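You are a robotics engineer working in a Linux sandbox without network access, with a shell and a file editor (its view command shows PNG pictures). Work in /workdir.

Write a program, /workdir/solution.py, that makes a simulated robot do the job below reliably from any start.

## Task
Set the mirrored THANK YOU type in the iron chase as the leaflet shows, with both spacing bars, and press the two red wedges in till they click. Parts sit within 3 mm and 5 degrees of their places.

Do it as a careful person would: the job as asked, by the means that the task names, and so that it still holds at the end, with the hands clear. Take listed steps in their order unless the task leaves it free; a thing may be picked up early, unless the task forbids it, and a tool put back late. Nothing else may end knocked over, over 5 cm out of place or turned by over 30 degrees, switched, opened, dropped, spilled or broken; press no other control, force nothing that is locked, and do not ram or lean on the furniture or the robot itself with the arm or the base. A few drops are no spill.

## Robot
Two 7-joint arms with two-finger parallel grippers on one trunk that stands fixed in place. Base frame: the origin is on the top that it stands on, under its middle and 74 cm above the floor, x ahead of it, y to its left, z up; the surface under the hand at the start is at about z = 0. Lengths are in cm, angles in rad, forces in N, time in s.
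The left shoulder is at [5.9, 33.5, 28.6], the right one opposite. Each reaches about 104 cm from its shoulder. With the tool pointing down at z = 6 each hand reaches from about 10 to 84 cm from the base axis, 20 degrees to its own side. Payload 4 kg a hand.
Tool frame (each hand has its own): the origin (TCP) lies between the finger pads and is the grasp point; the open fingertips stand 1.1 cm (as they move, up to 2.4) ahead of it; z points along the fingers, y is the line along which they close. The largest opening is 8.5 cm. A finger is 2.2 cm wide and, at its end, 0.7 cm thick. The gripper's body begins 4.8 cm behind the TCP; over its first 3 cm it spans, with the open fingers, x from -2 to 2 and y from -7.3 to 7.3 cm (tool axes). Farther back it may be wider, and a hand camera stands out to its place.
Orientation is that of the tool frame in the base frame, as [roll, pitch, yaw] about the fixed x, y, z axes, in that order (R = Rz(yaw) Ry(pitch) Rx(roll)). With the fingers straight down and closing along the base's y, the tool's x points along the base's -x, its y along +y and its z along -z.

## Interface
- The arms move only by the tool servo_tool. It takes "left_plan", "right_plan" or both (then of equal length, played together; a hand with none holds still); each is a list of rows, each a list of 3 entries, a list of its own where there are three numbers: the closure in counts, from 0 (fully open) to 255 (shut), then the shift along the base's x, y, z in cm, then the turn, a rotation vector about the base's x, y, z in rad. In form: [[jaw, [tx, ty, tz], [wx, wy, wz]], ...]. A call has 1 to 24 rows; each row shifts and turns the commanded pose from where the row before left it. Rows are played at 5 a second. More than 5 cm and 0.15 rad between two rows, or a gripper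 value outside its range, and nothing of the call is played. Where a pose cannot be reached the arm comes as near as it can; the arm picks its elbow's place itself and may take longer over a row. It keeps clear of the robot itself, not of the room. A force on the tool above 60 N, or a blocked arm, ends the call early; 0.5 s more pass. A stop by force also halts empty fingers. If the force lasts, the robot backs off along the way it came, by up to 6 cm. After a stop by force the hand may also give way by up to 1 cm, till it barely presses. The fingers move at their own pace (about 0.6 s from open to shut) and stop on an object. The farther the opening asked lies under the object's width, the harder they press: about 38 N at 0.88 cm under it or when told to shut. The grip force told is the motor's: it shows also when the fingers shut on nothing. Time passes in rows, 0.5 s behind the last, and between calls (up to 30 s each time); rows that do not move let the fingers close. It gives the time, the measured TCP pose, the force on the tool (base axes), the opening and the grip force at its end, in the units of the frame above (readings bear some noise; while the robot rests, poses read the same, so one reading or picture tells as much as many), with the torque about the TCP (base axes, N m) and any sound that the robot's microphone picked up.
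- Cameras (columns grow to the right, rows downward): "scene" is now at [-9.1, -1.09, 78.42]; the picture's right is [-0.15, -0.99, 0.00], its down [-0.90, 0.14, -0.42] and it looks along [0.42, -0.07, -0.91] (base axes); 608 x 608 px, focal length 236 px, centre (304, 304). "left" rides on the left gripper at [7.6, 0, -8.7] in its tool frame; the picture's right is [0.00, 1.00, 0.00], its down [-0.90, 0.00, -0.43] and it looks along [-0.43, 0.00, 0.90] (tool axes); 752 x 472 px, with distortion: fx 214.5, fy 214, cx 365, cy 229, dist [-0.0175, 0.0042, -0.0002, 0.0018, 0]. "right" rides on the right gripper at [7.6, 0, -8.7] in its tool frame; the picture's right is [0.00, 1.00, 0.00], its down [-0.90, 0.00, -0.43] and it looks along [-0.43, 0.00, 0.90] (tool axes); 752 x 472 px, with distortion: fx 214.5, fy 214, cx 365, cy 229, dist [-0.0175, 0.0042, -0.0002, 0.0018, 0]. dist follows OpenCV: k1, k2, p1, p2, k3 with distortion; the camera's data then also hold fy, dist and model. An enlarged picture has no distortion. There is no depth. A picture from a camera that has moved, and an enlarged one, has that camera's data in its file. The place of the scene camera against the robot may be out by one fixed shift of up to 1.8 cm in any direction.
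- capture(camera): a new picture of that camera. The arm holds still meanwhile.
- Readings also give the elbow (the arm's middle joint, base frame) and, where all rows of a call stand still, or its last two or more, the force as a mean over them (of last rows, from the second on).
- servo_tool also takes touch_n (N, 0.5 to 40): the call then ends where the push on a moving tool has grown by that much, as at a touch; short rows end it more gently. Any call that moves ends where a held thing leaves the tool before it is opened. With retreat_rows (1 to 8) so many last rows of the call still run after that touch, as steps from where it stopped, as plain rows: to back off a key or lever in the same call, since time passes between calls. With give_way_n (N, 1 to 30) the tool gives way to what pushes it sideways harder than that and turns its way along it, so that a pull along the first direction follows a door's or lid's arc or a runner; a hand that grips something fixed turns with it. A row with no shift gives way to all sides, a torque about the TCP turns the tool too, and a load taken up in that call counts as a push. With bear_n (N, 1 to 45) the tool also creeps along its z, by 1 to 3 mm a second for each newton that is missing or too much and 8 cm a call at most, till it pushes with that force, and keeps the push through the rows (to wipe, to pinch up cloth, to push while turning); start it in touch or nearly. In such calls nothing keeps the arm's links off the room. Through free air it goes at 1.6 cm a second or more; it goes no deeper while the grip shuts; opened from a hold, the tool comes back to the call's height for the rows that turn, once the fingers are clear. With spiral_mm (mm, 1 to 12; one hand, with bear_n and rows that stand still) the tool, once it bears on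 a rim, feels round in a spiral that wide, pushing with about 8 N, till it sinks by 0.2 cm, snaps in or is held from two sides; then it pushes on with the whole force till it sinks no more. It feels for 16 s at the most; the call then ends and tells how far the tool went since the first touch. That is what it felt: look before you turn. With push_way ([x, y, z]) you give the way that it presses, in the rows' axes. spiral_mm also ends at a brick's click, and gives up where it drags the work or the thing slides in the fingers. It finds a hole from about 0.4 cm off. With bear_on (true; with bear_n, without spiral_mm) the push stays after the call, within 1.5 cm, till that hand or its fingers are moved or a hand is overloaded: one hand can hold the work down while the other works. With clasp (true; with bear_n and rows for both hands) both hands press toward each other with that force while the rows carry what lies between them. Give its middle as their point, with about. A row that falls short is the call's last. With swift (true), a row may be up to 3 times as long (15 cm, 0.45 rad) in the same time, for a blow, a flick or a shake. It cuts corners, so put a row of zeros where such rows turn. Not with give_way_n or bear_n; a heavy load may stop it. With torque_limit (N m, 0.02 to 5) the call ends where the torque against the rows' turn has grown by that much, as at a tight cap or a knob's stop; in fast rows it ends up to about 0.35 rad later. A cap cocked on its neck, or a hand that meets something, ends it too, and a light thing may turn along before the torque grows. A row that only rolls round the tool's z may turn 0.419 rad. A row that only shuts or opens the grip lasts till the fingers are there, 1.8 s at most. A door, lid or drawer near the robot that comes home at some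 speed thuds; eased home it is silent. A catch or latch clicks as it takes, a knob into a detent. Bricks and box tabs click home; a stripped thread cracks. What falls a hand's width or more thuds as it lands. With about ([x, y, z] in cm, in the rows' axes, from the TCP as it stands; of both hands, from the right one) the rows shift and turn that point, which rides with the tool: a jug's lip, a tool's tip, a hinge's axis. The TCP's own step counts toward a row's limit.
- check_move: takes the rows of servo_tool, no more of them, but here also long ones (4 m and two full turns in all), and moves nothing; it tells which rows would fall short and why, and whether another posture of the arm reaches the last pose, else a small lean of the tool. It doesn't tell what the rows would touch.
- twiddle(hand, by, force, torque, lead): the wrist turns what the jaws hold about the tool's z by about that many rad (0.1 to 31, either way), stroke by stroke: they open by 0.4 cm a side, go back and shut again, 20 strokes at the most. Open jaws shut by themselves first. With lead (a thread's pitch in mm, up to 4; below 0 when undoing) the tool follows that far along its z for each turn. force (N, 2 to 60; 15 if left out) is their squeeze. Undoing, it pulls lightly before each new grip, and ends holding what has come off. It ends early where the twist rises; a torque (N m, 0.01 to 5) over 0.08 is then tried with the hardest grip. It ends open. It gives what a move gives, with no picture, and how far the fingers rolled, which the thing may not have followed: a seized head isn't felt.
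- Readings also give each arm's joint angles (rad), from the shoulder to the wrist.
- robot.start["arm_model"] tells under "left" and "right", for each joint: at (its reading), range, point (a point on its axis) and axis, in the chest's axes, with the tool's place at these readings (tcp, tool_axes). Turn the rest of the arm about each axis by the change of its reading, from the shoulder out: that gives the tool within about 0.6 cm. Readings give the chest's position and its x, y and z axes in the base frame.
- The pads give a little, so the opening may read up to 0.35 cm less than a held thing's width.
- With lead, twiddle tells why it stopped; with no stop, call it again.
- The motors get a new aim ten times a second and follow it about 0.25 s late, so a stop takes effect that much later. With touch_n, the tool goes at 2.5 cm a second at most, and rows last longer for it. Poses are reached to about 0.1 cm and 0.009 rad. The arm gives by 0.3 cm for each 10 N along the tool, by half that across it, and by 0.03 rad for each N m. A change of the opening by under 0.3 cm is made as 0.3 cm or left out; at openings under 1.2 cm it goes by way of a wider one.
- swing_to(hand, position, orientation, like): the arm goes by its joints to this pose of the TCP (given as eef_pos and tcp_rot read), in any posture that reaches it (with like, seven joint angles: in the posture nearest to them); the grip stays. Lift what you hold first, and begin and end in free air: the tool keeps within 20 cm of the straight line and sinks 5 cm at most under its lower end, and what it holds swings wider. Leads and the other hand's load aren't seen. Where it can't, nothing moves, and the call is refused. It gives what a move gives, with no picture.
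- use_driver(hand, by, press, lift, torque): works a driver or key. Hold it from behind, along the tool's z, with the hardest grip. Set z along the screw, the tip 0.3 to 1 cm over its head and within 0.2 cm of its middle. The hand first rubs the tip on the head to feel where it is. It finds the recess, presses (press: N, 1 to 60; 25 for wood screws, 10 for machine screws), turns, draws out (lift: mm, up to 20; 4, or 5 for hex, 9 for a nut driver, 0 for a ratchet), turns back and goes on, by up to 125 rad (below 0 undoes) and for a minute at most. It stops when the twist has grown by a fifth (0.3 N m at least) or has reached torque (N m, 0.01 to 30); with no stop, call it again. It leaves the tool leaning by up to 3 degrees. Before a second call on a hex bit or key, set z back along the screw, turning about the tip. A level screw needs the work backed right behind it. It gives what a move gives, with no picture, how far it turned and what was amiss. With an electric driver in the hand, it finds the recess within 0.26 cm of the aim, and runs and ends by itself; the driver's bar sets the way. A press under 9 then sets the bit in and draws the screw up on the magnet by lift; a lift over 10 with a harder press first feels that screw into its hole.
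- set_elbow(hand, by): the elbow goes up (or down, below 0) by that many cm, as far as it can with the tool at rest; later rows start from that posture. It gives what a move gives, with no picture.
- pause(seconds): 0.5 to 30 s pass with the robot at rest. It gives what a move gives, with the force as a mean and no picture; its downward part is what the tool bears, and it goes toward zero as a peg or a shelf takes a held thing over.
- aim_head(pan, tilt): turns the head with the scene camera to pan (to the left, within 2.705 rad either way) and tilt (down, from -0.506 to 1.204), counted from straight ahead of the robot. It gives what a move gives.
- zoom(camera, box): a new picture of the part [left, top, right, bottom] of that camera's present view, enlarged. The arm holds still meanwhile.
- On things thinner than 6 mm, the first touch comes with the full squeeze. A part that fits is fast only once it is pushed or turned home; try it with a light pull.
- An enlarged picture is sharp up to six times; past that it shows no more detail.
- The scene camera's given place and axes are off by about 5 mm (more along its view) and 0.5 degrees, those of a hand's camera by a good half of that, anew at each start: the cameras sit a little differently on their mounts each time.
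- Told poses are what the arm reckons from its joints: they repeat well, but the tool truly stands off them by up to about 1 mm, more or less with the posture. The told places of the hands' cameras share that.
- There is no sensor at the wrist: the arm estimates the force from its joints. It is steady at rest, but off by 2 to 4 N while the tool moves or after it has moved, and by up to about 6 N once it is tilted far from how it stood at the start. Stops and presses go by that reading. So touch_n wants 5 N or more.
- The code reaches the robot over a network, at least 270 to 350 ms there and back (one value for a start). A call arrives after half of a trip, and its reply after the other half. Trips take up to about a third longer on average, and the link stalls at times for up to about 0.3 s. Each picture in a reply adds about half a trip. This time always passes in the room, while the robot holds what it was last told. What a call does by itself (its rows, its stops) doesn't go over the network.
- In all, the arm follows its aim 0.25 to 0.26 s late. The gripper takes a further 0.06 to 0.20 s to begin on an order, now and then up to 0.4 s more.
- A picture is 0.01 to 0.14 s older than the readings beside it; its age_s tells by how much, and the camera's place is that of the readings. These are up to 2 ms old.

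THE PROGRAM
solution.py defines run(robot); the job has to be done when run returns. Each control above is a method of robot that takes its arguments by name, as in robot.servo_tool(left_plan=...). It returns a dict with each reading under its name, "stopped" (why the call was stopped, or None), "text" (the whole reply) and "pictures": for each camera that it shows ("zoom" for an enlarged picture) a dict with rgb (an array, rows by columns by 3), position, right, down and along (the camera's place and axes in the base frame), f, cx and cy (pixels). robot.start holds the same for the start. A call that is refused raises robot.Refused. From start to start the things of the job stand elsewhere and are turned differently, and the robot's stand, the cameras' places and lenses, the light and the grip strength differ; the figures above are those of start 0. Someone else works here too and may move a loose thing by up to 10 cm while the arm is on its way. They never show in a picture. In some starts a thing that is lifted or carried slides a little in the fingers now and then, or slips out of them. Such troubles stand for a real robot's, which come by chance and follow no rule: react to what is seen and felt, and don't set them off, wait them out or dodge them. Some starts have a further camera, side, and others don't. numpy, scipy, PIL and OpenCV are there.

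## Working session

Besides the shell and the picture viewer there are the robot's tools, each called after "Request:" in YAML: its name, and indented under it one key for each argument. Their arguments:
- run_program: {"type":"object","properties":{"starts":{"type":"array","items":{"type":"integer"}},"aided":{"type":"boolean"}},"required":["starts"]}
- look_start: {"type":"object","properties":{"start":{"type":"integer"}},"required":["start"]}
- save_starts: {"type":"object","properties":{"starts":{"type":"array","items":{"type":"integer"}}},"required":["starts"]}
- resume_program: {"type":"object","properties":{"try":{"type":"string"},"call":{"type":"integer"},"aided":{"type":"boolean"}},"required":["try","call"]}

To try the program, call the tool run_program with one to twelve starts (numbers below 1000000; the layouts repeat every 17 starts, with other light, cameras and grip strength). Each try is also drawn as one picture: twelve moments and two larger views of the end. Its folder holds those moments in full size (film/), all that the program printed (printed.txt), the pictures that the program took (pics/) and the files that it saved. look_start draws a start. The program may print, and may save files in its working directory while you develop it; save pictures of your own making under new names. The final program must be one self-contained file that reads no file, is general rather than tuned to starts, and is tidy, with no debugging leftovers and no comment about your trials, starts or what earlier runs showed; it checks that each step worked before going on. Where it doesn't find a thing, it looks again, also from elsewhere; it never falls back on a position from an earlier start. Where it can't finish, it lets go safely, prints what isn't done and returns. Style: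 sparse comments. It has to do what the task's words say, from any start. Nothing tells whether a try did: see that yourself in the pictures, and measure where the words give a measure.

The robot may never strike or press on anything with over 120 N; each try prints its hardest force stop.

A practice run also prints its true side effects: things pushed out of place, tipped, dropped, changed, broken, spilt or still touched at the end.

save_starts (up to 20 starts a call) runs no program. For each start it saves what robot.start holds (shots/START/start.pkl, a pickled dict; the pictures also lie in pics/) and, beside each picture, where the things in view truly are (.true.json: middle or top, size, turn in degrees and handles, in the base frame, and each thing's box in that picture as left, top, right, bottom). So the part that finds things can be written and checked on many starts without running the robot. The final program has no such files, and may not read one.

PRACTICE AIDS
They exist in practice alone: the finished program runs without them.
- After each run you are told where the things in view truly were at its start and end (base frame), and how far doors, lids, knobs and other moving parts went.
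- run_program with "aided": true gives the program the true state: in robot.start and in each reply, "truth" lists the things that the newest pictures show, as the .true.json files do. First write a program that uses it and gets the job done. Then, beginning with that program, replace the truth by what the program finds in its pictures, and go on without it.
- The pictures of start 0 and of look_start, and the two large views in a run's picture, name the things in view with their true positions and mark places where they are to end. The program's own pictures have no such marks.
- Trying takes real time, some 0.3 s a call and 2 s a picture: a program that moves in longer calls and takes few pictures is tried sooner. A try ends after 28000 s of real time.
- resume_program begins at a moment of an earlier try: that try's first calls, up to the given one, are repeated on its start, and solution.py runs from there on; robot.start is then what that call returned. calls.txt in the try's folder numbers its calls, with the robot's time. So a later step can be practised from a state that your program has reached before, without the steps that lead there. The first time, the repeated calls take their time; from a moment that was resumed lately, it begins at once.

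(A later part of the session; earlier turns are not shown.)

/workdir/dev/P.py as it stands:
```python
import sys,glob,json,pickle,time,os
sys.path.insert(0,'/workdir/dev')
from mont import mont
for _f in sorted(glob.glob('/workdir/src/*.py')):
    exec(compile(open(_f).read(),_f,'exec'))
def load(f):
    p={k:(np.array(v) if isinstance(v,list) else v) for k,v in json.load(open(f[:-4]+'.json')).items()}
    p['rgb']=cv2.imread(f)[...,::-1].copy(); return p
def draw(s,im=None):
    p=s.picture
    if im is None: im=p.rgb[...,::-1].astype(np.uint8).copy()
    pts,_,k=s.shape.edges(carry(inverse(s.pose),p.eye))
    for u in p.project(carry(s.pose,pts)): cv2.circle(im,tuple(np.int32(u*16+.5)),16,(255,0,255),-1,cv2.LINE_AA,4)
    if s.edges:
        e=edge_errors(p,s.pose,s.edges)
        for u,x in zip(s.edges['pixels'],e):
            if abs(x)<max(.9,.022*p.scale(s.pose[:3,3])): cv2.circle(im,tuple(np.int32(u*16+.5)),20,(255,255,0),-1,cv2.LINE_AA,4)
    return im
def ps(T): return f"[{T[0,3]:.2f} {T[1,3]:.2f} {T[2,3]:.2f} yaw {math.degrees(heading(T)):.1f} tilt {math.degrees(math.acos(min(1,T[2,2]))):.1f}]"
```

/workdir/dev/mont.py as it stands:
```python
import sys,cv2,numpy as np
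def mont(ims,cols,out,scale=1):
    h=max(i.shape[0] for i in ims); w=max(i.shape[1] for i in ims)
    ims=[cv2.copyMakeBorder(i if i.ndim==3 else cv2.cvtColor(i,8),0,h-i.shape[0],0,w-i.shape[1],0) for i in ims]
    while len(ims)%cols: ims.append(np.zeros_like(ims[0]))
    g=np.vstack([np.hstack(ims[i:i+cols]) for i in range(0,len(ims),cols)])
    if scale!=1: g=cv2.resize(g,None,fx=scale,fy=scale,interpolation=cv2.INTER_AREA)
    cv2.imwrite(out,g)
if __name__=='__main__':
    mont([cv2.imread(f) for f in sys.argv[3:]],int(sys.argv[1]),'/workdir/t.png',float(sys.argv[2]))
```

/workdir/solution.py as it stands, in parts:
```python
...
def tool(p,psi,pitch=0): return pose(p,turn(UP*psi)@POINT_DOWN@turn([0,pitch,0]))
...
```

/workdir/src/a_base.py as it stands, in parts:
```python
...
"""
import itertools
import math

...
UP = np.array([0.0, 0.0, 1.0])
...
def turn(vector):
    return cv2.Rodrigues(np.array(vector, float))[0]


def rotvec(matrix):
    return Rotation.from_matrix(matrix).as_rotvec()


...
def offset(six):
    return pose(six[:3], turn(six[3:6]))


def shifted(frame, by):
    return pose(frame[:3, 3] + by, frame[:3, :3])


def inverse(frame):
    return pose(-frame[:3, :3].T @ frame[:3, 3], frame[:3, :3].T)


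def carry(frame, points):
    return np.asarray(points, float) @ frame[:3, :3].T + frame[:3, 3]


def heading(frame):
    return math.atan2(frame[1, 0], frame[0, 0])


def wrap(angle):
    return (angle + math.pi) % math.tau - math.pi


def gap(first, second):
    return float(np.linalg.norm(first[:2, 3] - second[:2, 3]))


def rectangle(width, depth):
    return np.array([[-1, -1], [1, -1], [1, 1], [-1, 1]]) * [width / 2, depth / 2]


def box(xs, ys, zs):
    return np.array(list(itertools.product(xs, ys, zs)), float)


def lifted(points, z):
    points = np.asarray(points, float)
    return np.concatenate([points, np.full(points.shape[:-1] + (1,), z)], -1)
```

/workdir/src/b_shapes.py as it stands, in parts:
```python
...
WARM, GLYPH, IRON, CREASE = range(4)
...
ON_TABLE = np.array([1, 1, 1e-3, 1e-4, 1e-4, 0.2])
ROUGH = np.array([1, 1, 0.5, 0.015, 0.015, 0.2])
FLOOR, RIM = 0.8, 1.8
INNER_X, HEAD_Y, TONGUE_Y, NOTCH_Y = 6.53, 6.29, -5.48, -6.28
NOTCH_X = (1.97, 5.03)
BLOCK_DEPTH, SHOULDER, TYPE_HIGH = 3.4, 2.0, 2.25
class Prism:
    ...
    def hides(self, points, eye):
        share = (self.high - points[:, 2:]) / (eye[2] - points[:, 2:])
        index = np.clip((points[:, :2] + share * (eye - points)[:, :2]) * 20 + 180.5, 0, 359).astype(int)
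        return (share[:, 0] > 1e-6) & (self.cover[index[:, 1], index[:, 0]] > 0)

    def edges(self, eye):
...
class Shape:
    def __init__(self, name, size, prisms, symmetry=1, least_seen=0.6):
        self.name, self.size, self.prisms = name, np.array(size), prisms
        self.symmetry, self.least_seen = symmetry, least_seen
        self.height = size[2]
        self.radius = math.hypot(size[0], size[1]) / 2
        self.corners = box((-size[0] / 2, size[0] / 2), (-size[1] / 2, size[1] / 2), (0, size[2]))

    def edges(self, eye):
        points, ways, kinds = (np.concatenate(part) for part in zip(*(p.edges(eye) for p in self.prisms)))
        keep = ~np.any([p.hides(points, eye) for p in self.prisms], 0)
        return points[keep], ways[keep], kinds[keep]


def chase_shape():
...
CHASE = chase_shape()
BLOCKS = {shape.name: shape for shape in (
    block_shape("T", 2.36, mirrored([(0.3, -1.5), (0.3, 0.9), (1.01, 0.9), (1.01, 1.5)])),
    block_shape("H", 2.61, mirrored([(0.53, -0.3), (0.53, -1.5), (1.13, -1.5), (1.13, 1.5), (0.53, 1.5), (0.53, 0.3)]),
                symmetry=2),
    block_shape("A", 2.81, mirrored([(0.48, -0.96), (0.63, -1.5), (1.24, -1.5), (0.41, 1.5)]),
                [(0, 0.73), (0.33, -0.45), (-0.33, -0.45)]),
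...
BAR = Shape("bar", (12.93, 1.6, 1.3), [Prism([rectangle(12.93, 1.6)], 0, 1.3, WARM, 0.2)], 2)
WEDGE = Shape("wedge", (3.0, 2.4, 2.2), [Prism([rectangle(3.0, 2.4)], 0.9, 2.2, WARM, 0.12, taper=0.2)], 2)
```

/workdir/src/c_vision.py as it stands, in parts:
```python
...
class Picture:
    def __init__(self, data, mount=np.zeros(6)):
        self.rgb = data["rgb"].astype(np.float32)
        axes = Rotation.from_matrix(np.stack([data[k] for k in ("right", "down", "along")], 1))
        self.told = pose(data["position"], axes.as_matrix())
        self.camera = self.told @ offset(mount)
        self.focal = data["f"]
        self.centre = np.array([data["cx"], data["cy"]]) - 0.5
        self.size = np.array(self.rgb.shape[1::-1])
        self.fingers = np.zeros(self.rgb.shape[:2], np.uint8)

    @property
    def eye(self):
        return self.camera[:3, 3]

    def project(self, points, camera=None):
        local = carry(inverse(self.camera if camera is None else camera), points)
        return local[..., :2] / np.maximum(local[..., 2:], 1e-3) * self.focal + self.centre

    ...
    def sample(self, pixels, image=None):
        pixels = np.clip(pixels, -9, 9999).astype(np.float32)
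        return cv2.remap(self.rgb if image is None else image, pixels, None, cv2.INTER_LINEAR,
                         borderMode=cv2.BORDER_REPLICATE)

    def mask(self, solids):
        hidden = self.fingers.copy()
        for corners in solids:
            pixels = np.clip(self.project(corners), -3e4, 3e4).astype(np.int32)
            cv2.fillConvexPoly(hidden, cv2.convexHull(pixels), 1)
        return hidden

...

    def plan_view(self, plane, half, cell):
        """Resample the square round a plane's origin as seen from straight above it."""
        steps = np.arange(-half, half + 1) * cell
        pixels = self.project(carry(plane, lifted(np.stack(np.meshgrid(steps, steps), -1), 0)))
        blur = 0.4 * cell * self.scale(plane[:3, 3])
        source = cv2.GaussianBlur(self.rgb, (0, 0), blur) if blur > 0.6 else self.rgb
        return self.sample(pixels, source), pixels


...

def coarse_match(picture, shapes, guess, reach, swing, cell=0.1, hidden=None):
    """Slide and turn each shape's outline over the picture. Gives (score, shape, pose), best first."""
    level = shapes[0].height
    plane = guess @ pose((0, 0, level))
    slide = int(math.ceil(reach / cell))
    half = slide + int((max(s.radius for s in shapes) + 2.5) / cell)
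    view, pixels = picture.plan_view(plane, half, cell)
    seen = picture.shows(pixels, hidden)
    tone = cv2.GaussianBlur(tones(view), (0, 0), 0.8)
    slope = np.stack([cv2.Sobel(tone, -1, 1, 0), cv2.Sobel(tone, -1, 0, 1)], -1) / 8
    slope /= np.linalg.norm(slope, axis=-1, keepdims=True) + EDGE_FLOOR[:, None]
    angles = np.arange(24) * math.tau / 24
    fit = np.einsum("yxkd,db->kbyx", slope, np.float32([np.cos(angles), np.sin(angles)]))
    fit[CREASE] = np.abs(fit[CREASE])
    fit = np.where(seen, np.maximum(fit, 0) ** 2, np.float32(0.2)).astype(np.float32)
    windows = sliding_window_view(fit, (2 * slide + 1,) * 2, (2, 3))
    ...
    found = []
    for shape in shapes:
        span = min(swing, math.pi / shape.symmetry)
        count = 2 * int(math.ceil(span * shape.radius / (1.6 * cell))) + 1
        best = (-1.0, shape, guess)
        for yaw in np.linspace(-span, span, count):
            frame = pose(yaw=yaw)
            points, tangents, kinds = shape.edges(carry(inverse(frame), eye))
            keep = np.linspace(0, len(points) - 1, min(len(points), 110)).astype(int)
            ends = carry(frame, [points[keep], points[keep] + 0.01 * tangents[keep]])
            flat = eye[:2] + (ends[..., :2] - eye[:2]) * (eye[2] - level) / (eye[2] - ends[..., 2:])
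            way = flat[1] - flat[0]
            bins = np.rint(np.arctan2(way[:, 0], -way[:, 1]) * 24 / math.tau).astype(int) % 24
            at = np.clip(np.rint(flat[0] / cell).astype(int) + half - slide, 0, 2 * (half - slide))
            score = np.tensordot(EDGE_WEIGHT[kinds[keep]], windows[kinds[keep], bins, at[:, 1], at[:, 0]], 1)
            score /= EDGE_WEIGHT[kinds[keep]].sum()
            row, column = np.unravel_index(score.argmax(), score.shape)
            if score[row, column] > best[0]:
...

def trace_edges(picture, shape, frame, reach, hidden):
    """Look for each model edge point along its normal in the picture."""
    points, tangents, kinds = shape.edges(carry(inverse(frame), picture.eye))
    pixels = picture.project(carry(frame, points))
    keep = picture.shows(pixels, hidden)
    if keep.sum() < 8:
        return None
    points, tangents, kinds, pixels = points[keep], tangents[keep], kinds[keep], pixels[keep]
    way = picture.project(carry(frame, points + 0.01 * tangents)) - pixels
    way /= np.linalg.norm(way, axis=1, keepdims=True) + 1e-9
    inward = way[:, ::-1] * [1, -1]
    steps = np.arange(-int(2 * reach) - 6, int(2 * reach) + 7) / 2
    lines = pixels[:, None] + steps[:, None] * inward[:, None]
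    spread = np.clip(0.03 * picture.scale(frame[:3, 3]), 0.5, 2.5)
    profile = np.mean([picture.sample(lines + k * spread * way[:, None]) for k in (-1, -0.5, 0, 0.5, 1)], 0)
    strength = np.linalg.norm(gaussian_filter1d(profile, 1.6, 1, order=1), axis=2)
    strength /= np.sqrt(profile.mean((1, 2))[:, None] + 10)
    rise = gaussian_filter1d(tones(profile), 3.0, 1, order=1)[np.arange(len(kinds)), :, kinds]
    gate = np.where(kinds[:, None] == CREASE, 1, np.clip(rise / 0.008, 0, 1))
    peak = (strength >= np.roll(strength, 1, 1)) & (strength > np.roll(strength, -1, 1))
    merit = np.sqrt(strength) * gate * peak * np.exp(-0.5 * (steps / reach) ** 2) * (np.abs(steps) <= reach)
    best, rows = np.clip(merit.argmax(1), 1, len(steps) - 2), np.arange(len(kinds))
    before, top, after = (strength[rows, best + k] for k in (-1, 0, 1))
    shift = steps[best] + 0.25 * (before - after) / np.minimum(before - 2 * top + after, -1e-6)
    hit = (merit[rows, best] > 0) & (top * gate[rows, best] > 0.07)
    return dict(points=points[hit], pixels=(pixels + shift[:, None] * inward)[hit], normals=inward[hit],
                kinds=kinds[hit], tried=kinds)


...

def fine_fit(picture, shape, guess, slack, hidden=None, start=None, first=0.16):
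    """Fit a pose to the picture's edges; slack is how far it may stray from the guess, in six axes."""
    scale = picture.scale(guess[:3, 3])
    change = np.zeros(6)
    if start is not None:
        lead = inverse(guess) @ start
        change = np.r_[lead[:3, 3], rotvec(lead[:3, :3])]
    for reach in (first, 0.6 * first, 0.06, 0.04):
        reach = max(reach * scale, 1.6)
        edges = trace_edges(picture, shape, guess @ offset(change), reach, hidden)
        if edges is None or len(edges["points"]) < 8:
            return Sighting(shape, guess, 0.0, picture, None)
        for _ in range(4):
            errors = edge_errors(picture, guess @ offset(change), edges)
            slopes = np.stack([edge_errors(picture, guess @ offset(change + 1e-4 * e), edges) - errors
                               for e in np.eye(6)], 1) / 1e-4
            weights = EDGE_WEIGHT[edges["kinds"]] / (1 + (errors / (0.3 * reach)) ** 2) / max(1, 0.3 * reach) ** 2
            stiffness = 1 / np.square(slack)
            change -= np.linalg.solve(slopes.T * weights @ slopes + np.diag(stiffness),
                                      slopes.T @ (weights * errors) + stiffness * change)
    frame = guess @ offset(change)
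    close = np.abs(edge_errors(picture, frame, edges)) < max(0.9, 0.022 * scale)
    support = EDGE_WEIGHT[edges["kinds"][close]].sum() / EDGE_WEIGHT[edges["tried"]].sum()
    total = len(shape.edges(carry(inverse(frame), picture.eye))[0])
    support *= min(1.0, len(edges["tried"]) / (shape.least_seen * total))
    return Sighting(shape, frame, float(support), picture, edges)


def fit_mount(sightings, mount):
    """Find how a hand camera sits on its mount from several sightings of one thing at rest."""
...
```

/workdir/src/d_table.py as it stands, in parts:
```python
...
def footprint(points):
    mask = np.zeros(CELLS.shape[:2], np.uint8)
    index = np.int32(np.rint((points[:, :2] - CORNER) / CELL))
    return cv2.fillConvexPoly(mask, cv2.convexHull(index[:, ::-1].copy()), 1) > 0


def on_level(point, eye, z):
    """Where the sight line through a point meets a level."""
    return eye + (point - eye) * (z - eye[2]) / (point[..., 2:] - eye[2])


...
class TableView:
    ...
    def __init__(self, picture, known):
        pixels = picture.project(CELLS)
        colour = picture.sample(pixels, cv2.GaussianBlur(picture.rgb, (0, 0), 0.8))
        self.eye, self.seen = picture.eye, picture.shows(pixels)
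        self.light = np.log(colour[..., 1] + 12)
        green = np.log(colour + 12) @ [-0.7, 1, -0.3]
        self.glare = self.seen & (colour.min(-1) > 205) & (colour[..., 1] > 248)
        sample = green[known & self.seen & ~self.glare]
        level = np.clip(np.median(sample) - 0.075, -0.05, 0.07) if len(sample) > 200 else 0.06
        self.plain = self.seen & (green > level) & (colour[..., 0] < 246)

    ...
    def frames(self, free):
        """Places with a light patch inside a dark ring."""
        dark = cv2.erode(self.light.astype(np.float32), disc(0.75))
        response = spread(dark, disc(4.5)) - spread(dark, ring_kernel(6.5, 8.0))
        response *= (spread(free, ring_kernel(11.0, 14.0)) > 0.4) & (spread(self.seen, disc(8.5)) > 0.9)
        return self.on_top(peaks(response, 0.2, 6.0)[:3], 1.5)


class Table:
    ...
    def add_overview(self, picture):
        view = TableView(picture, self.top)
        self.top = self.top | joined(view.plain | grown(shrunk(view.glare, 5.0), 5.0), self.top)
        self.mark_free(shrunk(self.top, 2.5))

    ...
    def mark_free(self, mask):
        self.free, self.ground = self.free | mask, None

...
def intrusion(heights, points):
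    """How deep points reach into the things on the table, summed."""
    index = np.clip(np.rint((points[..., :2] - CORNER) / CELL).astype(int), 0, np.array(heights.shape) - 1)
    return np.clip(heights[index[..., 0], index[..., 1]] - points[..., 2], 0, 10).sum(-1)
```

View /workdir/t.png

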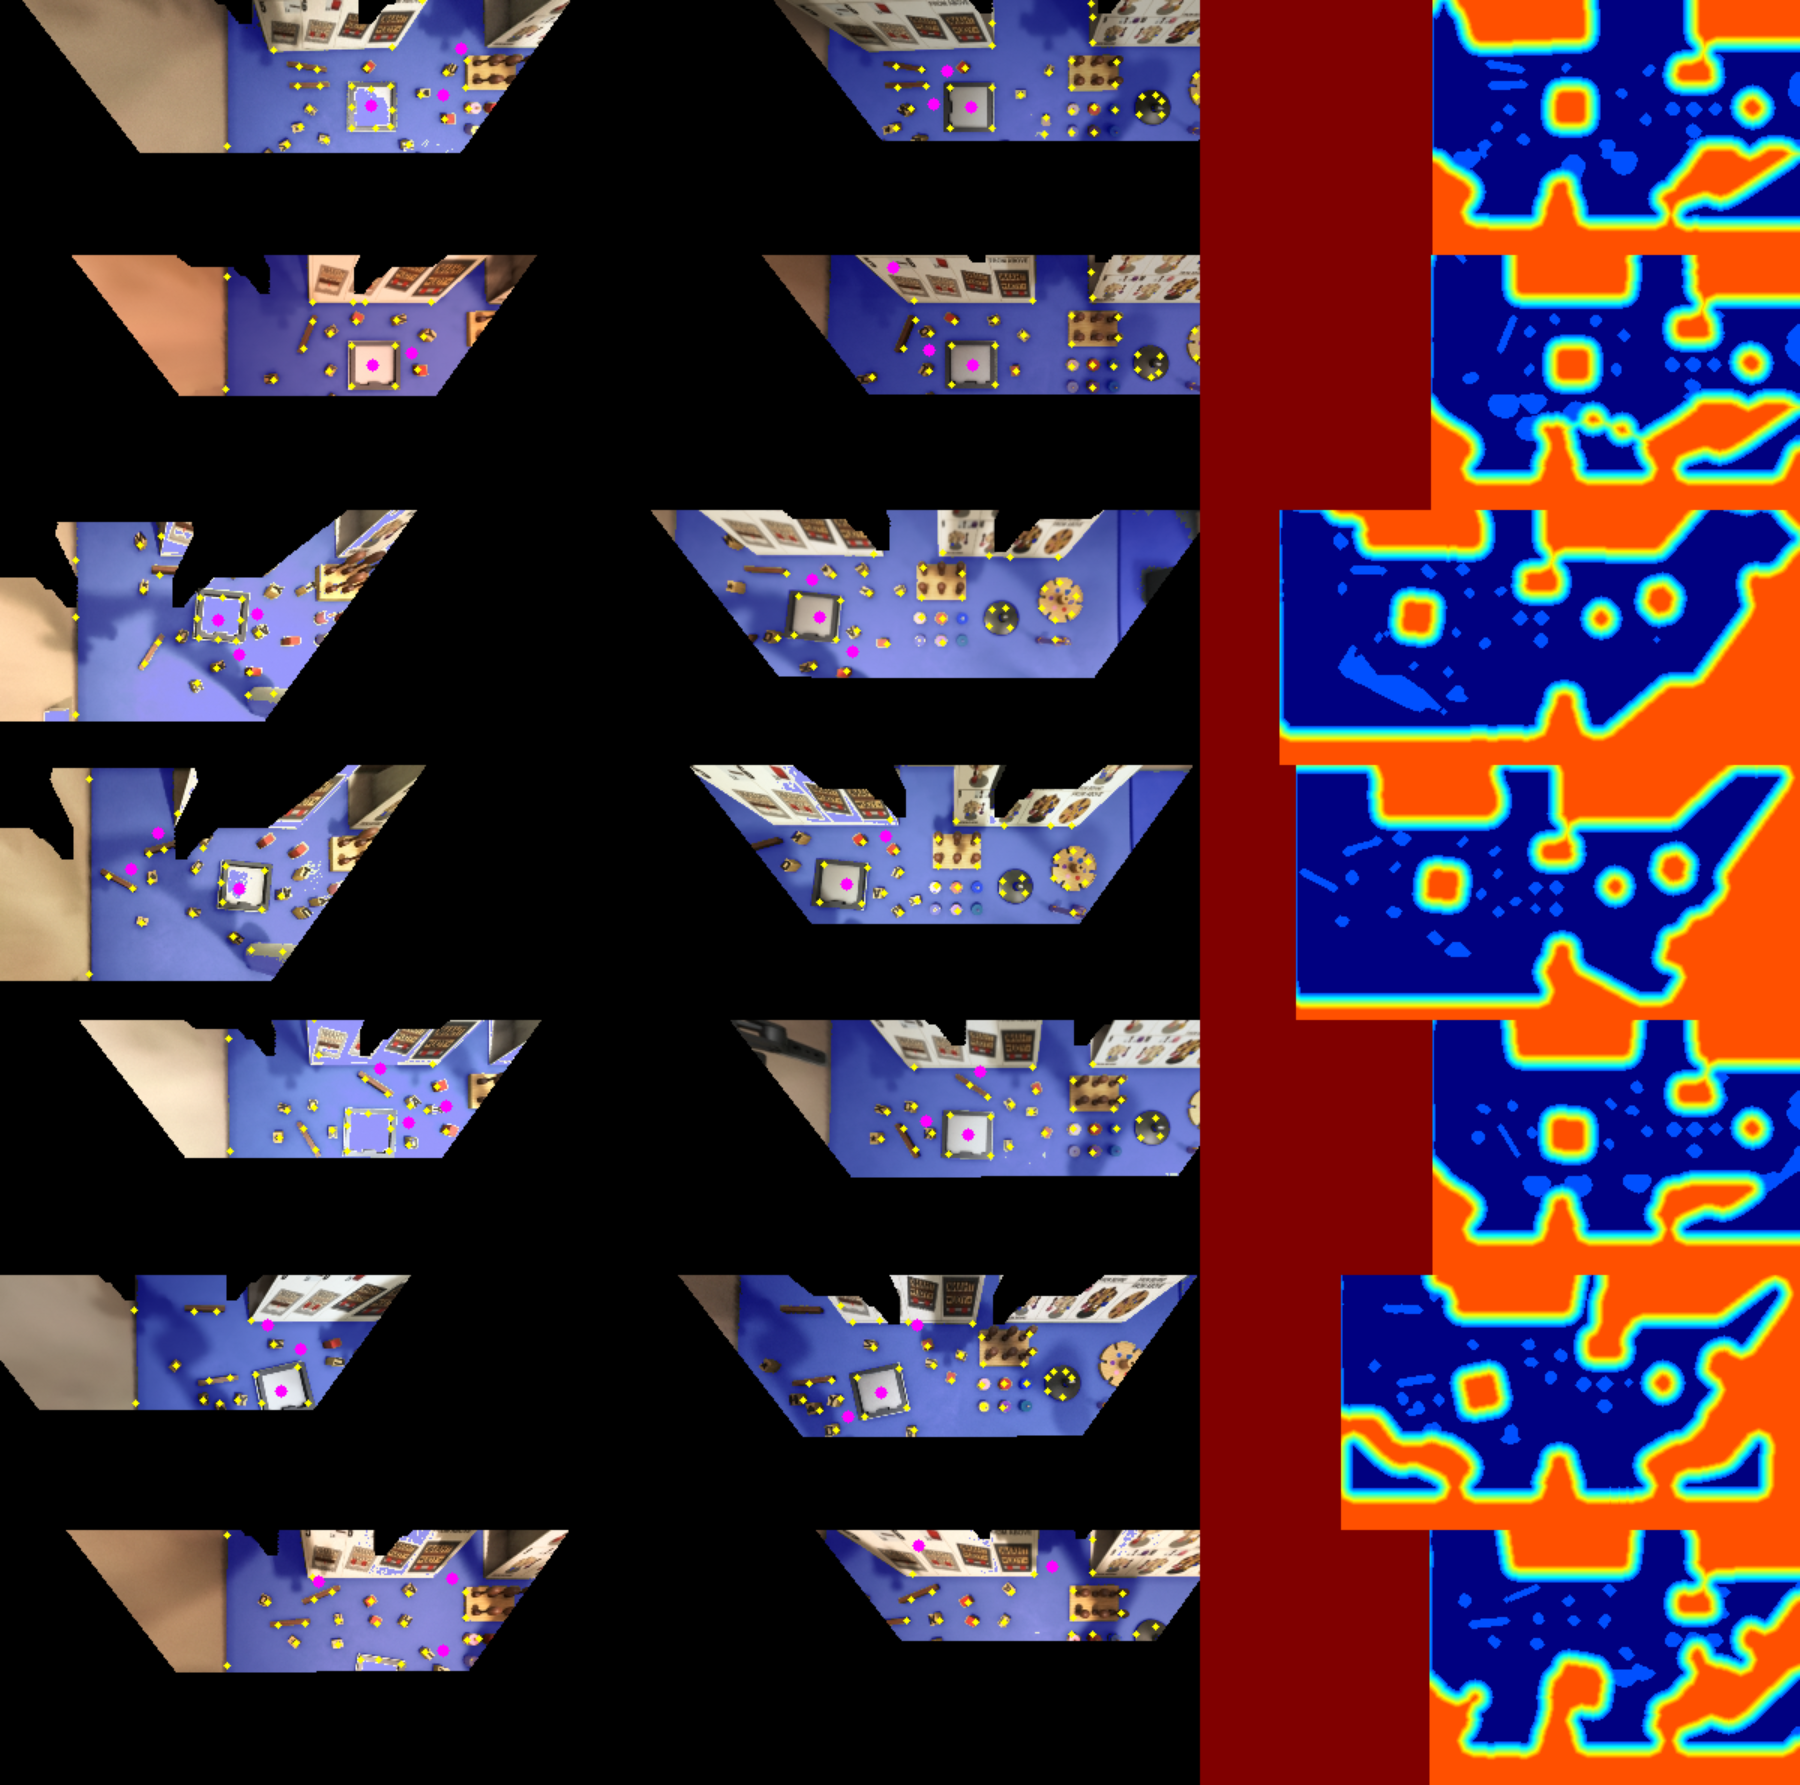

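```bash
cd /workdir && cat > src/e_arm.py <<'E'


# ---------------------------------------------------------------- the arms

POINT_DOWN = np.diag([1.0, -1.0, -1.0])
OPEN = 8.52
NEAREST, FARTHEST = 25.6, 71.8


class Trouble(Exception):
    """A step did not work out."""


def tool_pose(place, yaw, tilt=0.0):
    return pose(place, turn(UP * yaw) @ POINT_DOWN @ turn([0, tilt, 0]))


def raised(frame, by):
    return shifted(frame, UP * by)


def tip_reach(opening):
    """How far the fingertips stand ahead of the TCP; they swing on an arc."""
    return math.sqrt(5.7 ** 2 - (opening / 2 - 0.55) ** 2) - 3.26


def fingertips(opening):
    half = opening / 2
    return box((-1.1, 1.1), (-half - 0.75, -half, half, half + 0.75), (tip_reach(opening),))


def hand_points(opening):
    """Points on the hull of the fingers, the camera and the wrist, in the tool frame."""
    half = opening / 2
    wrist = [(4.8 * math.cos(a), 4.8 * math.sin(a), z) for a in np.arange(6) * math.tau / 6 for z in (-11, -21, -31)]
    return np.r_[fingertips(opening), box((-1.1, 1.1), (-half - 1.8, half + 1.8), (tip_reach(opening) - 2.5,)),
                 box((-2, 2), np.array([-1, 1]) * max(half + 3.2, 6.0), (-5.0,)),
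                 box((6.5, 9.5), (-3, 0, 3), (-7.5,)), wrist]


def finger_solids(opening):
    """Convex pieces of the gripper that hide things from its camera, in the tool frame."""
    half, tip = opening / 2, tip_reach(opening)
    solids = [box((-3.8, 3.8), (-3.8, 3.8), (-6.0, -9.0))]
    for side in (-1, 1):
        solids.append(box((-1.2, 1.2), (side * (half - 0.04), side * (half + 0.9)), (tip + 0.1, tip - 3.8)))
        solids.append(box((-0.9, 0.9), (side * half, side * (half + 1.6)), (tip - 1.5, tip - 3.8)))
        solids.append(np.r_[box((-2, 2), (side * half, side * (half + 3.2)), (tip - 3.6,)),
                            box((-2, 2), (0, side * 7.3), (-7.5,))])
    return solids


def between(first, second, share):
    spin = rotvec(second[:3, :3] @ first[:3, :3].T)
    return pose(first[:3, 3] + share * (second[:3, 3] - first[:3, 3]), turn(share * spin) @ first[:3, :3])


class Link:
    def __init__(self, robot):
        self.robot, self.reading = robot, dict(robot.start)

    def call(self, control, **arguments):
        self.reading.update(getattr(self.robot, control)(**arguments))
        return self.reading["stopped"]

    def zoom(self, camera, region):
        return self.robot.zoom(camera=camera, box=list(region))["pictures"]["zoom"]

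    def overview(self):
        return Picture(self.robot.capture(camera="scene")["pictures"]["scene"])


class Arm:
    def __init__(self, link, side):
        self.link, self.side = link, side
        model = link.robot.start["arm_model"][side]
        points = np.array(model["point"] + [model["tcp"]]) + link.reading["chest position"]
        self.shoulder = np.array([*points[0, :2], points[1, 2]])
        self.upper, self.fore, self.hand = (np.linalg.norm(points[i + 2] - points[i]) for i in (1, 3, 5))
        self.mirror = -np.sign(model["axis"][0][2])
        self.lens = Picture(link.robot.start["pictures"][side])
        self.camera = inverse(self.pose) @ self.lens.told
        self.mount, self.calibrated = np.zeros(6), False
        self.aim, self.opening = self.pose, OPEN
        self.load = None

    @property
    def pose(self):
        reading = self.link.reading
        return pose(reading[self.side + "_eef_pos"],
                    Rotation.from_euler("xyz", reading[self.side + "_tcp_rot"]).as_matrix())

    @property
    def width(self):
        return self.link.reading[self.side + "_grip_width"]

    @property
    def angles(self):
        return np.array(self.link.reading[self.side + "_joint angles"])

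    def wrist(self, tool):
        return tool[:3, 3] - self.hand * tool[:3, 2] - self.shoulder

    def bearing(self, point):
        return math.atan2(point[1] - self.shoulder[1], point[0] - self.shoulder[0])

    def polar(self, radius, bearing, z):
        return np.array([self.shoulder[0] + radius * math.cos(bearing), self.shoulder[1] + radius * math.sin(bearing), z])

    def can_reach(self, tool):
        """Whether a pose is well within the joints' ranges with the elbow straight up."""
        wrist = self.wrist(tool)
        span = np.linalg.norm(wrist)
        if not NEAREST <= span <= FARTHEST:
            return False
        azimuth = math.atan2(wrist[1], wrist[0])
        bend = math.acos((span ** 2 - self.upper ** 2 - self.fore ** 2) / (2 * self.upper * self.fore))
        lean = (math.atan2(math.hypot(*wrist[:2]), wrist[2])
                - math.atan2(self.fore * math.sin(bend), self.upper + self.fore * math.cos(bend)))
        rest = (turn(UP * azimuth) @ turn([0, lean + bend, 0])).T @ tool[:3, :3]
        roll, spin = math.atan2(rest[1, 2], rest[0, 2]), math.atan2(-rest[2, 1], rest[2, 0])
        return abs(azimuth) < 2.0 and abs(spin) < 2.7 and abs(roll) < 1.3 and rest[2, 2] > -0.32

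    def coordinates(self, tool):
        wrist = self.wrist(tool)
        azimuth = math.atan2(wrist[1], wrist[0])
        axis = np.cross(-UP, tool[:3, 2])
        tilt = axis * math.acos(np.clip(-tool[2, 2], -1, 1)) / (np.linalg.norm(axis) + 1e-12)
        spin = wrap(heading(turn(-tilt) @ tool[:3, :3]) - azimuth)
        here = np.allclose(tool[:3, :3], self.aim[:3, :3]) and gap(tool, self.aim) < 1
        if here and abs(spin) > 2.2 and spin * self.mirror * self.angles[6] > 0:
            spin -= math.copysign(math.tau, spin)
        return np.array([*wrist[:2], tool[2, 3], *tilt[:2], spin])

    def path(self, start, goal, step):
        """Poses along a straight way that bends round the shoulder and keeps the last joint off its stops."""
        first, last = self.coordinates(start), self.coordinates(goal)
        nearest = min(NEAREST + 0.5, *(np.linalg.norm(self.wrist(t)) for t in (start, goal)))

        def at(share):
            x, y, z, *tilt, spin = first + share * (last - first)
            axes = turn([*tilt, 0]) @ turn(UP * (math.atan2(y, x) + spin)) @ POINT_DOWN
            rise = z - self.hand * axes[2, 2] - self.shoulder[2]
            swell = max(1.0, math.sqrt(max(nearest ** 2 - rise ** 2, 0)) / math.hypot(x, y))
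            return pose(self.shoulder + [x * swell, y * swell, rise] + self.hand * axes[:, 2], axes)

        shares = np.linspace(0, 1, 17)
        fine = np.array([at(s) for s in shares])
        shifts = np.linalg.norm(np.diff(fine[:, :3, 3], axis=0), axis=1)
        turns = np.linalg.norm(np.diff(fine[:, :3, :3], axis=0), axis=(1, 2)) / math.sqrt(2)
        cost = np.r_[0, np.cumsum(np.maximum(shifts / step, turns / 0.125) + 1e-9)]
        count = math.ceil(cost[-1])
        weights = np.r_[0.4, np.ones(count), 0.4] if count > 1 else np.ones(1)
        return [at(s) for s in np.interp(np.cumsum(weights) / weights.sum() * cost[-1], cost, shares)]

    def route(self, goals, step=4.0):
        poses = [self.aim]
        for goal in goals:
            poses += self.path(poses[-1], goal, step)
        return poses[1:]

    def rows(self, poses):
        """Rounded steps through the poses, and the poses that they add up to."""
        jaw = int(round(np.interp(self.opening, (0, 2.92, 3.52, 5.24, OPEN), (255, 167, 150, 100, 0))))
        rows, track = [], [self.aim]
        for goal in poses:
            last = track[-1]
            shift = np.round(goal[:3, 3] - last[:3, 3], 2)
            spin = np.round(rotvec(goal[:3, :3] @ last[:3, :3].T), 3)
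            rows.append([jaw, shift.tolist(), spin.tolist()])
            track.append(pose(last[:3, 3] + shift, turn(spin) @ last[:3, :3]))
        return rows, track

    def play(self, poses, **options):
        """Run through the poses. Gives why the arm stopped early, or None."""
        for part in np.array_split(np.array(poses), math.ceil(len(poses) / 24)):
            rows, track = self.rows(part)
            stopped = self.link.call("servo_tool", **{self.side + "_plan": rows}, **options)
            self.aim = track[-1]
            if stopped:
                log("   stop:", stopped[:110], self.link.reading[self.side + "_force"])  #DBG
                line = [between(a, b, s) for a, b in zip(track, track[1:]) for s in np.linspace(0, 1, 21)]
                now = self.pose
                self.aim = min(line, key=lambda p: np.linalg.norm((p - now) * [10, 10, 10, 1]))
                if np.linalg.norm(self.aim[:3, 3] - now[:3, 3]) > 0.4:
                    self.aim = now
                return stopped
        return None

    def move(self, *goals, step=4.0):
        self.follow(self.route(goals, step))

    def follow(self, poses):
        """Move through free air."""
        stopped = self.play(poses)
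        miss = np.linalg.norm(self.pose[:3, 3] - self.aim[:3, 3])
        log("   miss", 10 * (self.pose[:3, 3] - self.aim[:3, 3]), self.angles, level=2 if miss < 0.15 else 1)  #DBG
        if stopped or miss > 0.6:
            self.aim = self.pose
            raise Trouble(stopped or "the arm fell short")
        self.aim = between(self.aim, self.pose, 0.25)

    def feel(self, goal, step=0.5, force=7.0):
        """Move till something is touched. Gives whether it was."""
        return bool(self.play(self.route([goal], step), touch_n=force))

    def grip(self, opening):
        self.opening = min(max(opening, 0), OPEN)
        self.play([self.aim])

    def clear_of_robot(self, poses):
        picks = np.unique(np.linspace(len(poses) - 1, 0, 24).round().astype(int))
        try:
            reply = self.link.robot.check_move(**{self.side + "_plan": self.rows([poses[i] for i in picks])[0]})
        except self.link.robot.Refused:
            return False
        if "fall short" in reply["text"]: log("   check:", reply["text"][:200])  #DBG
        return "fall short" not in reply["text"]

    def look_at(self, points=None):
        """An undistorted picture, enlarged as far as it still holds the given points."""
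        size = self.lens.size
        low, high = np.zeros(2), size
        if points is not None:
            pixels = np.clip(self.lens.project(points, self.pose @ self.camera @ offset(self.mount)), 0, size)
            low, high = pixels.min(0), pixels.max(0)
        half = size / 2 * np.clip(np.max((high - low) / size), 1 / 6, 1)
        middle = np.clip((low + high) / 2, half, size - half)
        region = [int(round(v)) for v in (*(middle - half), *(middle + half))]
        picture = Picture(self.link.zoom(self.side, region), self.mount)
        picture.tool = picture.told @ inverse(self.camera)
        picture.hide([carry(picture.tool, s) for s in finger_solids(self.width)])
        return picture
E
python3 - <<'E'
p='/workdir/src/c_vision.py'
s=open(p).read()
s=s.replace('''        self.fingers = np.zeros(self.rgb.shape[:2], np.uint8)
''','''        self.hidden = np.zeros(self.rgb.shape[:2], np.uint8)
        self.tool = None
''')
a=s.index("    def mask("); b=s.index("    def plan_view")
s=s[:a]+'''    def hide(self, solids):
        for corners in solids:
            pixels = np.clip(self.project(corners), -3e4, 3e4).astype(np.int32)
            cv2.fillConvexPoly(self.hidden, cv2.convexHull(pixels), 1)
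        self.hidden = cv2.dilate(self.hidden, np.ones((5, 5), np.uint8))

    def shows(self, pixels, border=4):
        inside = np.all((pixels >= border) & (pixels < self.size - border), -1)
        index = np.clip(pixels, 0, self.size - 1).astype(int)
        return inside & (self.hidden[index[..., 1], index[..., 0]] == 0)

'''+s[b:]
s=s.replace("cell=0.1, hidden=None","cell=0.1").replace("picture.shows(pixels, hidden)","picture.shows(pixels)").replace("frame, reach, hidden):","frame, reach):").replace("slack, hidden=None, start","slack, start").replace("reach, hidden)","reach)")
s=s.replace('''            keep = np.linspace(0, len(points) - 1, min(len(points), 110)).astype(int)
''','''            if len(points) < 8:
                continue
            keep = np.linspace(0, len(points) - 1, min(len(points), 110)).astype(int)
''')
s+='''

def locate(picture, shape, guess, reach, swing=0.12, slack=ON_TABLE, first=0.16):
    """Find a shape within some reach of where it is expected."""
    cell = 0.1 if shape.radius < 4 else 0.15
    start = coarse_match(picture, [shape], guess, reach, swing, cell)[0][2]
    fits = [fine_fit(picture, shape, guess, slack, start, first)]
    if fits[0].support < 0.85:
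        fits.append(fine_fit(picture, shape, guess, slack, None, first))
    return max(fits, key=lambda s: s.support)


def redness(sighting):
    shape = sighting.shape
    top = lifted(rectangle(*shape.size[:2]) * np.linspace(0.2, 0.8, 4)[:, None, None], shape.height)
    colour = np.log(sighting.picture.sample(sighting.picture.project(carry(sighting.pose, top))) + 12)
    return float(np.median(colour @ [1, -1.5, 0.5]))


def identify(picture, place, reach=1.5, slack=ON_TABLE):
    """The part that stands near a place, as far as the picture tells."""
    guess = pose(place)
    options = (coarse_match(picture, list(BLOCKS.values()), guess, reach, math.pi)[:3]
               + coarse_match(picture, [WEDGE], guess, reach, math.pi)
               + coarse_match(picture, [BAR], guess, 6.5, math.pi, 0.2))
    fits = [fine_fit(picture, shape, frame, slack, first=0.25 if shape is BAR else 0.16)
            for score, shape, frame in options if score > 0.3]
    log("    id", place[:2], [(o[1].name, round(o[0], 2)) for o in options], [(s.shape.name, round(s.support, 2), round(redness(s), 2)) for s in fits], level=2)  #DBG
    fits = [s for s in fits if (s.shape is WEDGE) == (redness(s) > 0.5) or s.shape is BAR]
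    return max(fits, key=lambda s: s.support, default=None)


def find_chase(picture, place, shape=CHASE):
    score, _, frame = coarse_match(picture, [shape], pose(place), 3.0, math.pi, 0.25)[0]
    log("    chase?", place[:2], score, level=2)  #DBG
    if score < 0.3:
        return None
    return max((locate(picture, shape, frame @ pose(yaw=k * math.pi / 2), 0.8, 0.03, ROUGH, 0.3) for k in range(4)),
               key=lambda s: s.support)
'''
open(p,'w').write(s)
p='/workdir/src/b_shapes.py'
s=open(p).read()
s=s.replace('''        return points[keep], ways[keep], kinds[keep]

''','''        for other, into in self.neighbours:
            keep &= ~other.covers(carry(into, points), carry(into, eye))
        return points[keep], ways[keep], kinds[keep]

    def covers(self, points, eye):
        """Which points lie against this shape or behind it."""
        if self.prisms[0].kind == IRON:
            return self.prisms[0].hides(points, eye)
        body = self.size * [0.5, 0.5, 0] + [0.12, 0.12, self.prisms[0].high + 0.05]
        limits = (np.array([body * [-1, -1, 0] - UP, body])[:, None] - points) / (eye - points + 1e-9)
        behind = np.maximum(limits.min(0).max(1), 0) < limits.max(0).min(1)
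        return behind | self.prisms[-1].hides(points, eye)

    def among(self, frame, others):
        """This shape at a pose where other (shape, pose) pairs hide some of its edges."""
        nested = copy.copy(self)
        nested.neighbours = [(other, inverse(place) @ frame) for other, place in others]
        return nested

    def hull(self, margin=0.0):
        return self.corners + margin * np.sign(self.corners) * [1, 1, 0]

''')
s=s.replace('''        self.height = size[2]
''','''        self.height, self.neighbours = size[2], []
''')
open(p,'w').write(s)
p='/workdir/src/a_base.py'
s=open(p).read()
s=s.replace("import itertools\n","import copy\nimport itertools\n")
open(p,'w').write(s)
E
cat > src/f_bench.py <<'E'


# ---------------------------------------------------------------- looking round and getting about

ROWS = (("K", "N", "A", "H", "T"), ("heart", "U", "O", "Y", "star"))
CARRY_Z, HIGH_Z = 4.0, 33.0
FOUND, SURE = 0.68, 0.8


class Part:
    def __init__(self, shape, frame, quality):
        self.shape, self.pose, self.quality = shape, frame, quality
        self.failed = set()


class Slot:
    """A part's place in the chase, with the lowest level that the fingertips may have there."""

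    def __init__(self, shape, x, y, tips, last=False):
        self.shape, self.pose, self.tips, self.last = shape, pose((x, y, FLOOR)), tips, last
        self.done = False


def lay_out():
    slots, y = [], HEAD_Y
    for row, tips in zip(ROWS, (RIM + 0.15, FLOOR + BAR.height + 0.15)):
        x = -INNER_X
        for name in row:
            width = BLOCKS[name].size[0]
            slots.append(Slot(BLOCKS[name], x + width / 2, y - BLOCK_DEPTH / 2, tips, name == row[-1]))
            x += width
        slots.append(Slot(BAR, 0, y - BLOCK_DEPTH - BAR.size[1] / 2, RIM + 0.13))
        y -= BLOCK_DEPTH + BAR.size[1]
    return slots + [Slot(WEDGE, x * np.mean(NOTCH_X), (y + NOTCH_Y) / 2, FLOOR + BAR.height + 0.1) for x in (-1, 1)]


class Bench:
    """What is known of the table, and the arms' ways across it."""

    def __init__(self, robot):
        self.link = Link(robot)
        self.left, self.right = self.arms = [Arm(self.link, side) for side in ("left", "right")]
        self.table, self.slots = Table(), lay_out()
        self.chase, self.loose, self.parked = None, [], None

    def contents(self, but=None):
        return [(s.shape, self.chase @ s.pose) for s in self.slots if s.done and s is not but]

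    def heights(self, but=None):
        things = [(p.shape, p.pose) for p in self.loose if p is not but]
        if self.chase is not None:
            things += [(CHASE, self.chase)] + self.contents()
        return self.table.heights([carry(frame, shape.corners) for shape, frame in things])

    def lacking(self, least):
        wanted = [s.shape for s in self.slots if not s.done]
        return [shape for shape in set(wanted)
                if sum(p.shape is shape and p.quality >= least for p in self.loose) < wanted.count(shape)]

    def account_for(self, shape, frame, eye):
        """A known thing no longer counts as an unknown obstacle."""
        corners = carry(frame, shape.hull(0.8))
        self.table.mark_free(footprint(np.r_[corners, on_level(corners, eye, 0)]))

    def note(self, sighting):
        frame = pose([*sighting.pose[:2, 3], 0], yaw=heading(sighting.pose))
        rivals = [p for p in self.loose if gap(p.pose, frame) < 1.6]
        if all(p.quality < sighting.support for p in rivals):
            self.loose = [p for p in self.loose if p not in rivals] + [Part(sighting.shape, frame, sighting.support)]
            self.account_for(sighting.shape, frame, sighting.picture.eye)
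            log("  found", sighting.shape.name, ps(frame), round(sighting.support, 2))  #DBG

    def explained(self, place):
        things = [(p.shape, p.pose) for p in self.loose if p.quality >= SURE]
        if self.chase is not None:
            things.append((CHASE, self.chase))
        return any(np.all(np.abs(carry(inverse(frame), place))[:2] < shape.size[:2] / 2 + 0.5)
                   for shape, frame in things)

    def look_round(self, arm, least=0.47, near=None):
        """Map what a hand camera shows and make out the things in it that are not yet known."""
        view = self.table.add(arm.look_at())
        if self.chase is None:
            self.look_for_chase(arm, view)
        spots = [s for s in view.spots(self.table.free, least) if near is None or np.linalg.norm(s - near) < 16]
        while spots := [s for s in spots if not self.explained(s)]:
            group = [s for s in spots if np.linalg.norm(s - spots[0]) < 0.4 * view.eye[2]]
            picture = arm.look_at(np.concatenate([s + box((-3.5, 3.5), (-3.5, 3.5), (0, 2)) for s in group]))
            for spot in group:
                sighting = None if self.explained(spot) else identify(picture, spot, slack=self.slack(arm))
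                if sighting and sighting.support >= FOUND:
                    self.note(sighting)
            spots = [s for s in spots if not any(s is g for g in group)]

    def look_for_chase(self, arm, view):
        for place in view.frames(self.table.free):
            sighting = find_chase(arm.look_at(place + box((-11, 11), (-11, 11), (0, 2))), place)
            log("  chase", sighting and (ps(sighting.pose), sighting.support))  #DBG
            if sighting and sighting.support >= SURE:
                self.chase = pose([*sighting.pose[:2, 3], 0], yaw=heading(sighting.pose))
                self.account_for(CHASE, self.chase, view.eye)
                return

    @staticmethod
    def slack(arm):
        return ON_TABLE if arm.calibrated else ROUGH

    def outermost(self, radius, margin):
        """The bearing farthest to the left at which the left hand keeps clear of the table's edge."""
        return math.asin(np.clip((self.table.wall - margin - self.left.shoulder[1]) / radius, -0.7, 0.96))

    def viewpoints(self):
        for radius, z, tilt, lag in ((36, 33, 0, 0), (44, 31, 0.3, 0.3), (28, 29, -0.15, 0.15)):
            first = self.outermost(radius, 16) - lag
            for arm, bearings in ((self.left, np.arange(first, -1.45, -0.6)), (self.right, (0.4 - lag, 1.0 - lag))):
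                for bearing in bearings:
                    yield arm, tool_pose(arm.polar(radius, bearing, z), bearing, tilt)

    def survey(self, enough):
        for count, (arm, view) in enumerate(self.viewpoints()):
            if enough(count):
                return
            try:
                self.travel(arm, view, OPEN)
            except Trouble:
                continue
            log(" view", arm.side, view[:3, 3])  #DBG
            self.look_round(arm, 0.47 if count < 6 else 0.3)
            if count in (0, 2):
                self.table.add_overview(self.link.overview())

    def first_look(self):
        self.table.add_overview(Picture(self.link.robot.start["pictures"]["scene"]))
        for arm in self.arms:
            self.look_round(arm)
        self.survey(lambda count: count >= 2 and self.chase is not None
                    and not self.lacking(SURE if count < 6 else FOUND))

    def park(self, arm):
        if self.parked is not arm:
            bearing = min(0.9, self.outermost(30, 15)) if arm is self.left else -0.85
            self.go(arm, tool_pose(arm.polar(30, bearing, 44), bearing))
            self.parked = arm

    def travel(self, arm, goal, opening=None):
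        self.park(self.right if arm is self.left else self.left)
        if opening is not None:
            arm.opening = opening
        self.go(arm, goal)

    def go(self, arm, goal):
        """Take the clearest of a few ways to a pose, keeping a load low."""
        points = hand_points(max(arm.opening, arm.width))
        if arm.load:
            points = np.r_[points, carry(inverse(arm.load.grip), arm.load.part.shape.corners)]
        heights = self.heights()

        def at_least(tool, z):
            return raised(tool, max(0.0, z - carry(tool, points)[:, 2].min()))

        def hub(tool):
            place = np.array([np.clip(tool[0, 3], 20, 36), *tool[1:3, 3]])
            radius = np.clip(np.linalg.norm((place - arm.shoulder)[:2]), 27, 68)
            place = arm.polar(radius, arm.bearing(place), place[2])
            return tool_pose(place, arm.bearing(place) + np.clip(arm.coordinates(tool)[5], -2.5, 2.5))

        ways = []
        for level, penalty in ((CARRY_Z, 0 if arm.load else 1), (9.0, 2 if arm.load else 0), (HIGH_Z - 2, 12 if arm.load else 3)):
            first, last = at_least(arm.aim, level), at_least(goal, level)
            for middle in ([], [hub(last)], [hub(first)], [hub(first), hub(last)]):
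                poses = np.array(arm.route([first, *middle, last, goal]))
                swept = np.einsum("nij,pj->npi", poses[:, :3, :3], points) + poses[:, None, :3, 3]
                stretch = max(np.linalg.norm(arm.wrist(p)) for p in poses) - FARTHEST - 0.5
                cost = intrusion(heights, swept).sum() + 0.1 * len(poses) + penalty + 50 * (stretch > 0)
                ways.append((cost, poses))
                log("    way", level, len(middle), round(cost, 1), level=3)  #DBG
        ways.sort(key=lambda way: way[0])
        for cost, poses in ways[:6]:
            if arm.clear_of_robot(poses):
                log("   go", arm.side, goal[:3, 3], "cost", round(cost - 0.1 * len(poses), 1), "top", poses[:, 2, 3].max().round(1), level=1 if cost - 0.1 * len(poses) > 3 else 2)  #DBG
                return arm.follow(poses)
        raise Trouble("there is no clear way")

    def vantages(self, arm, target, z):
        """For each of several headings, a pose from which the camera looks down on a place."""
        heights, points, found = self.heights(), hand_points(OPEN), []
        for spin in (0.0, 0.8, -0.8, 1.6, -1.6, 2.4, -2.4):
            yaw = arm.bearing(target) + spin
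            ahead = np.array([math.cos(yaw), math.sin(yaw), 0])
            for rise, back in itertools.product((0, 4, 8, 12), (4, 0, 8)):
                view = tool_pose(target * [1, 1, 0] - back * ahead + UP * (z + rise), yaw)
                if arm.can_reach(view) and intrusion(heights, carry(view, points)) < 1:
                    found.append((spin, view))
                    break
        return found

    def sight_chase(self, arm, reach=0.6):
        """Measure the chase from where the hand is now."""
        picture = arm.look_at(carry(self.chase, CHASE.hull(reach)))
        others = self.contents()
        if arm.load:
            others.append((arm.load.part.shape, picture.tool @ inverse(arm.load.grip)))
        sighting = locate(picture, CHASE.among(self.chase, others), self.chase, reach, 0.05, self.slack(arm), 0.25)
        log("  chase", ps(sighting.pose), round(sighting.support, 2), level=2 if sighting.support > .85 and gap(sighting.pose, self.chase) < .08 else 1)  #DBG
        if sighting.support < FOUND:
            raise Trouble("the chase is not where it was")
        if arm.calibrated:
            self.chase = sighting.pose
        return sighting

    def calibrate(self, arm):
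        """See the chase from three sides to find how the hand camera sits."""
        views = sorted(self.vantages(arm, self.chase[:3, 3], 10.0), key=lambda v: v[0])
        if len(views) < 2:
            raise Trouble("the chase is out of reach")
        sightings = []
        for index in np.unique(np.linspace(0, len(views) - 1, 3).round().astype(int)):
            self.travel(arm, views[index][1], OPEN)
            sightings.append(self.sight_chase(arm, 1.2))
        for _ in range(2):
            arm.mount, self.chase = fit_mount(sightings, arm.mount)
            for s in sightings:
                s.picture.camera = s.picture.told @ offset(arm.mount)
            again = [fine_fit(s.picture, s.shape, self.chase, ON_TABLE) for s in sightings]
            sightings = [new if new.edges else old for old, new in zip(sightings, again)]
        arm.calibrated = True
        log(" mount", arm.side, arm.mount * 1000, ps(self.chase), [(ps(s.pose), round(s.support, 2)) for s in sightings])  #DBG
E
cat > dev/dbg.py <<'E'


LEVEL = 2
CLOCK = [None]
np.set_printoptions(precision=2, suppress=True, linewidth=220)
def log(*a, level=1):
    if level <= LEVEL:
        print(("%6.1f" % CLOCK[0].reading["time"] if CLOCK[0] else "") + (" " if level == 1 else "~"), *a)
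def ps(T): return f"[{T[0,3]:.2f} {T[1,3]:.2f} {T[2,3]:.2f} yaw {math.degrees(heading(T)):.1f} tilt {math.degrees(math.acos(min(1,T[2,2]))):.1f}]"
_init = Link.__init__
def _new(self, robot):
    _init(self, robot); CLOCK[0] = self
Link.__init__ = _new
def save_map(b, name="map.png"):
    cv2.imwrite(name, cv2.resize(cv2.applyColorMap(np.uint8(np.clip(b.heights() * 8, 0, 255)), cv2.COLORMAP_JET)[::-1, ::-1], None, fx=2, fy=2))
E
cat > dev/e6.py <<'E'

def run(robot):
    import time, pickle
    b = Bench(robot)
    t0 = time.process_time()
    b.first_look()
    log("LACK", [s.name for s in b.lacking(SURE)], [s.name for s in b.lacking(FOUND)], "cpu", time.process_time() - t0)
    for p in b.loose: log("PART", p.shape.name, ps(p.pose), round(p.quality, 2))
    save_map(b)
    pickle.dump(dict(free=b.table.free, top=b.table.top, chase=b.chase, loose=[(p.shape.name, p.pose, p.quality) for p in b.loose]), open("state.pkl", "wb"))
    b.calibrate(b.left)
    c = b.chase[:3, 3]
    y = c[1] if c[1] > 15 else 0
    b.park(b.left)
    pic = b.link.overview()
    px = pic.project(box((48, 66), (c[1] - 28, c[1] + 28), (0, 14)))
    b.link.zoom("scene", [int(v) for v in np.clip([*px.min(0), *px.max(0)], 0, 607)])
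E
sed -i 's/^def ps.*//' dev/P.py; cat >> dev/P.py <<'E'
exec(open('/workdir/dev/dbg.py').read())
E
cat src/*.py dev/dbg.py dev/e6.py > solution.py; python3 -c "import solution"
```

```text
(no output)
```

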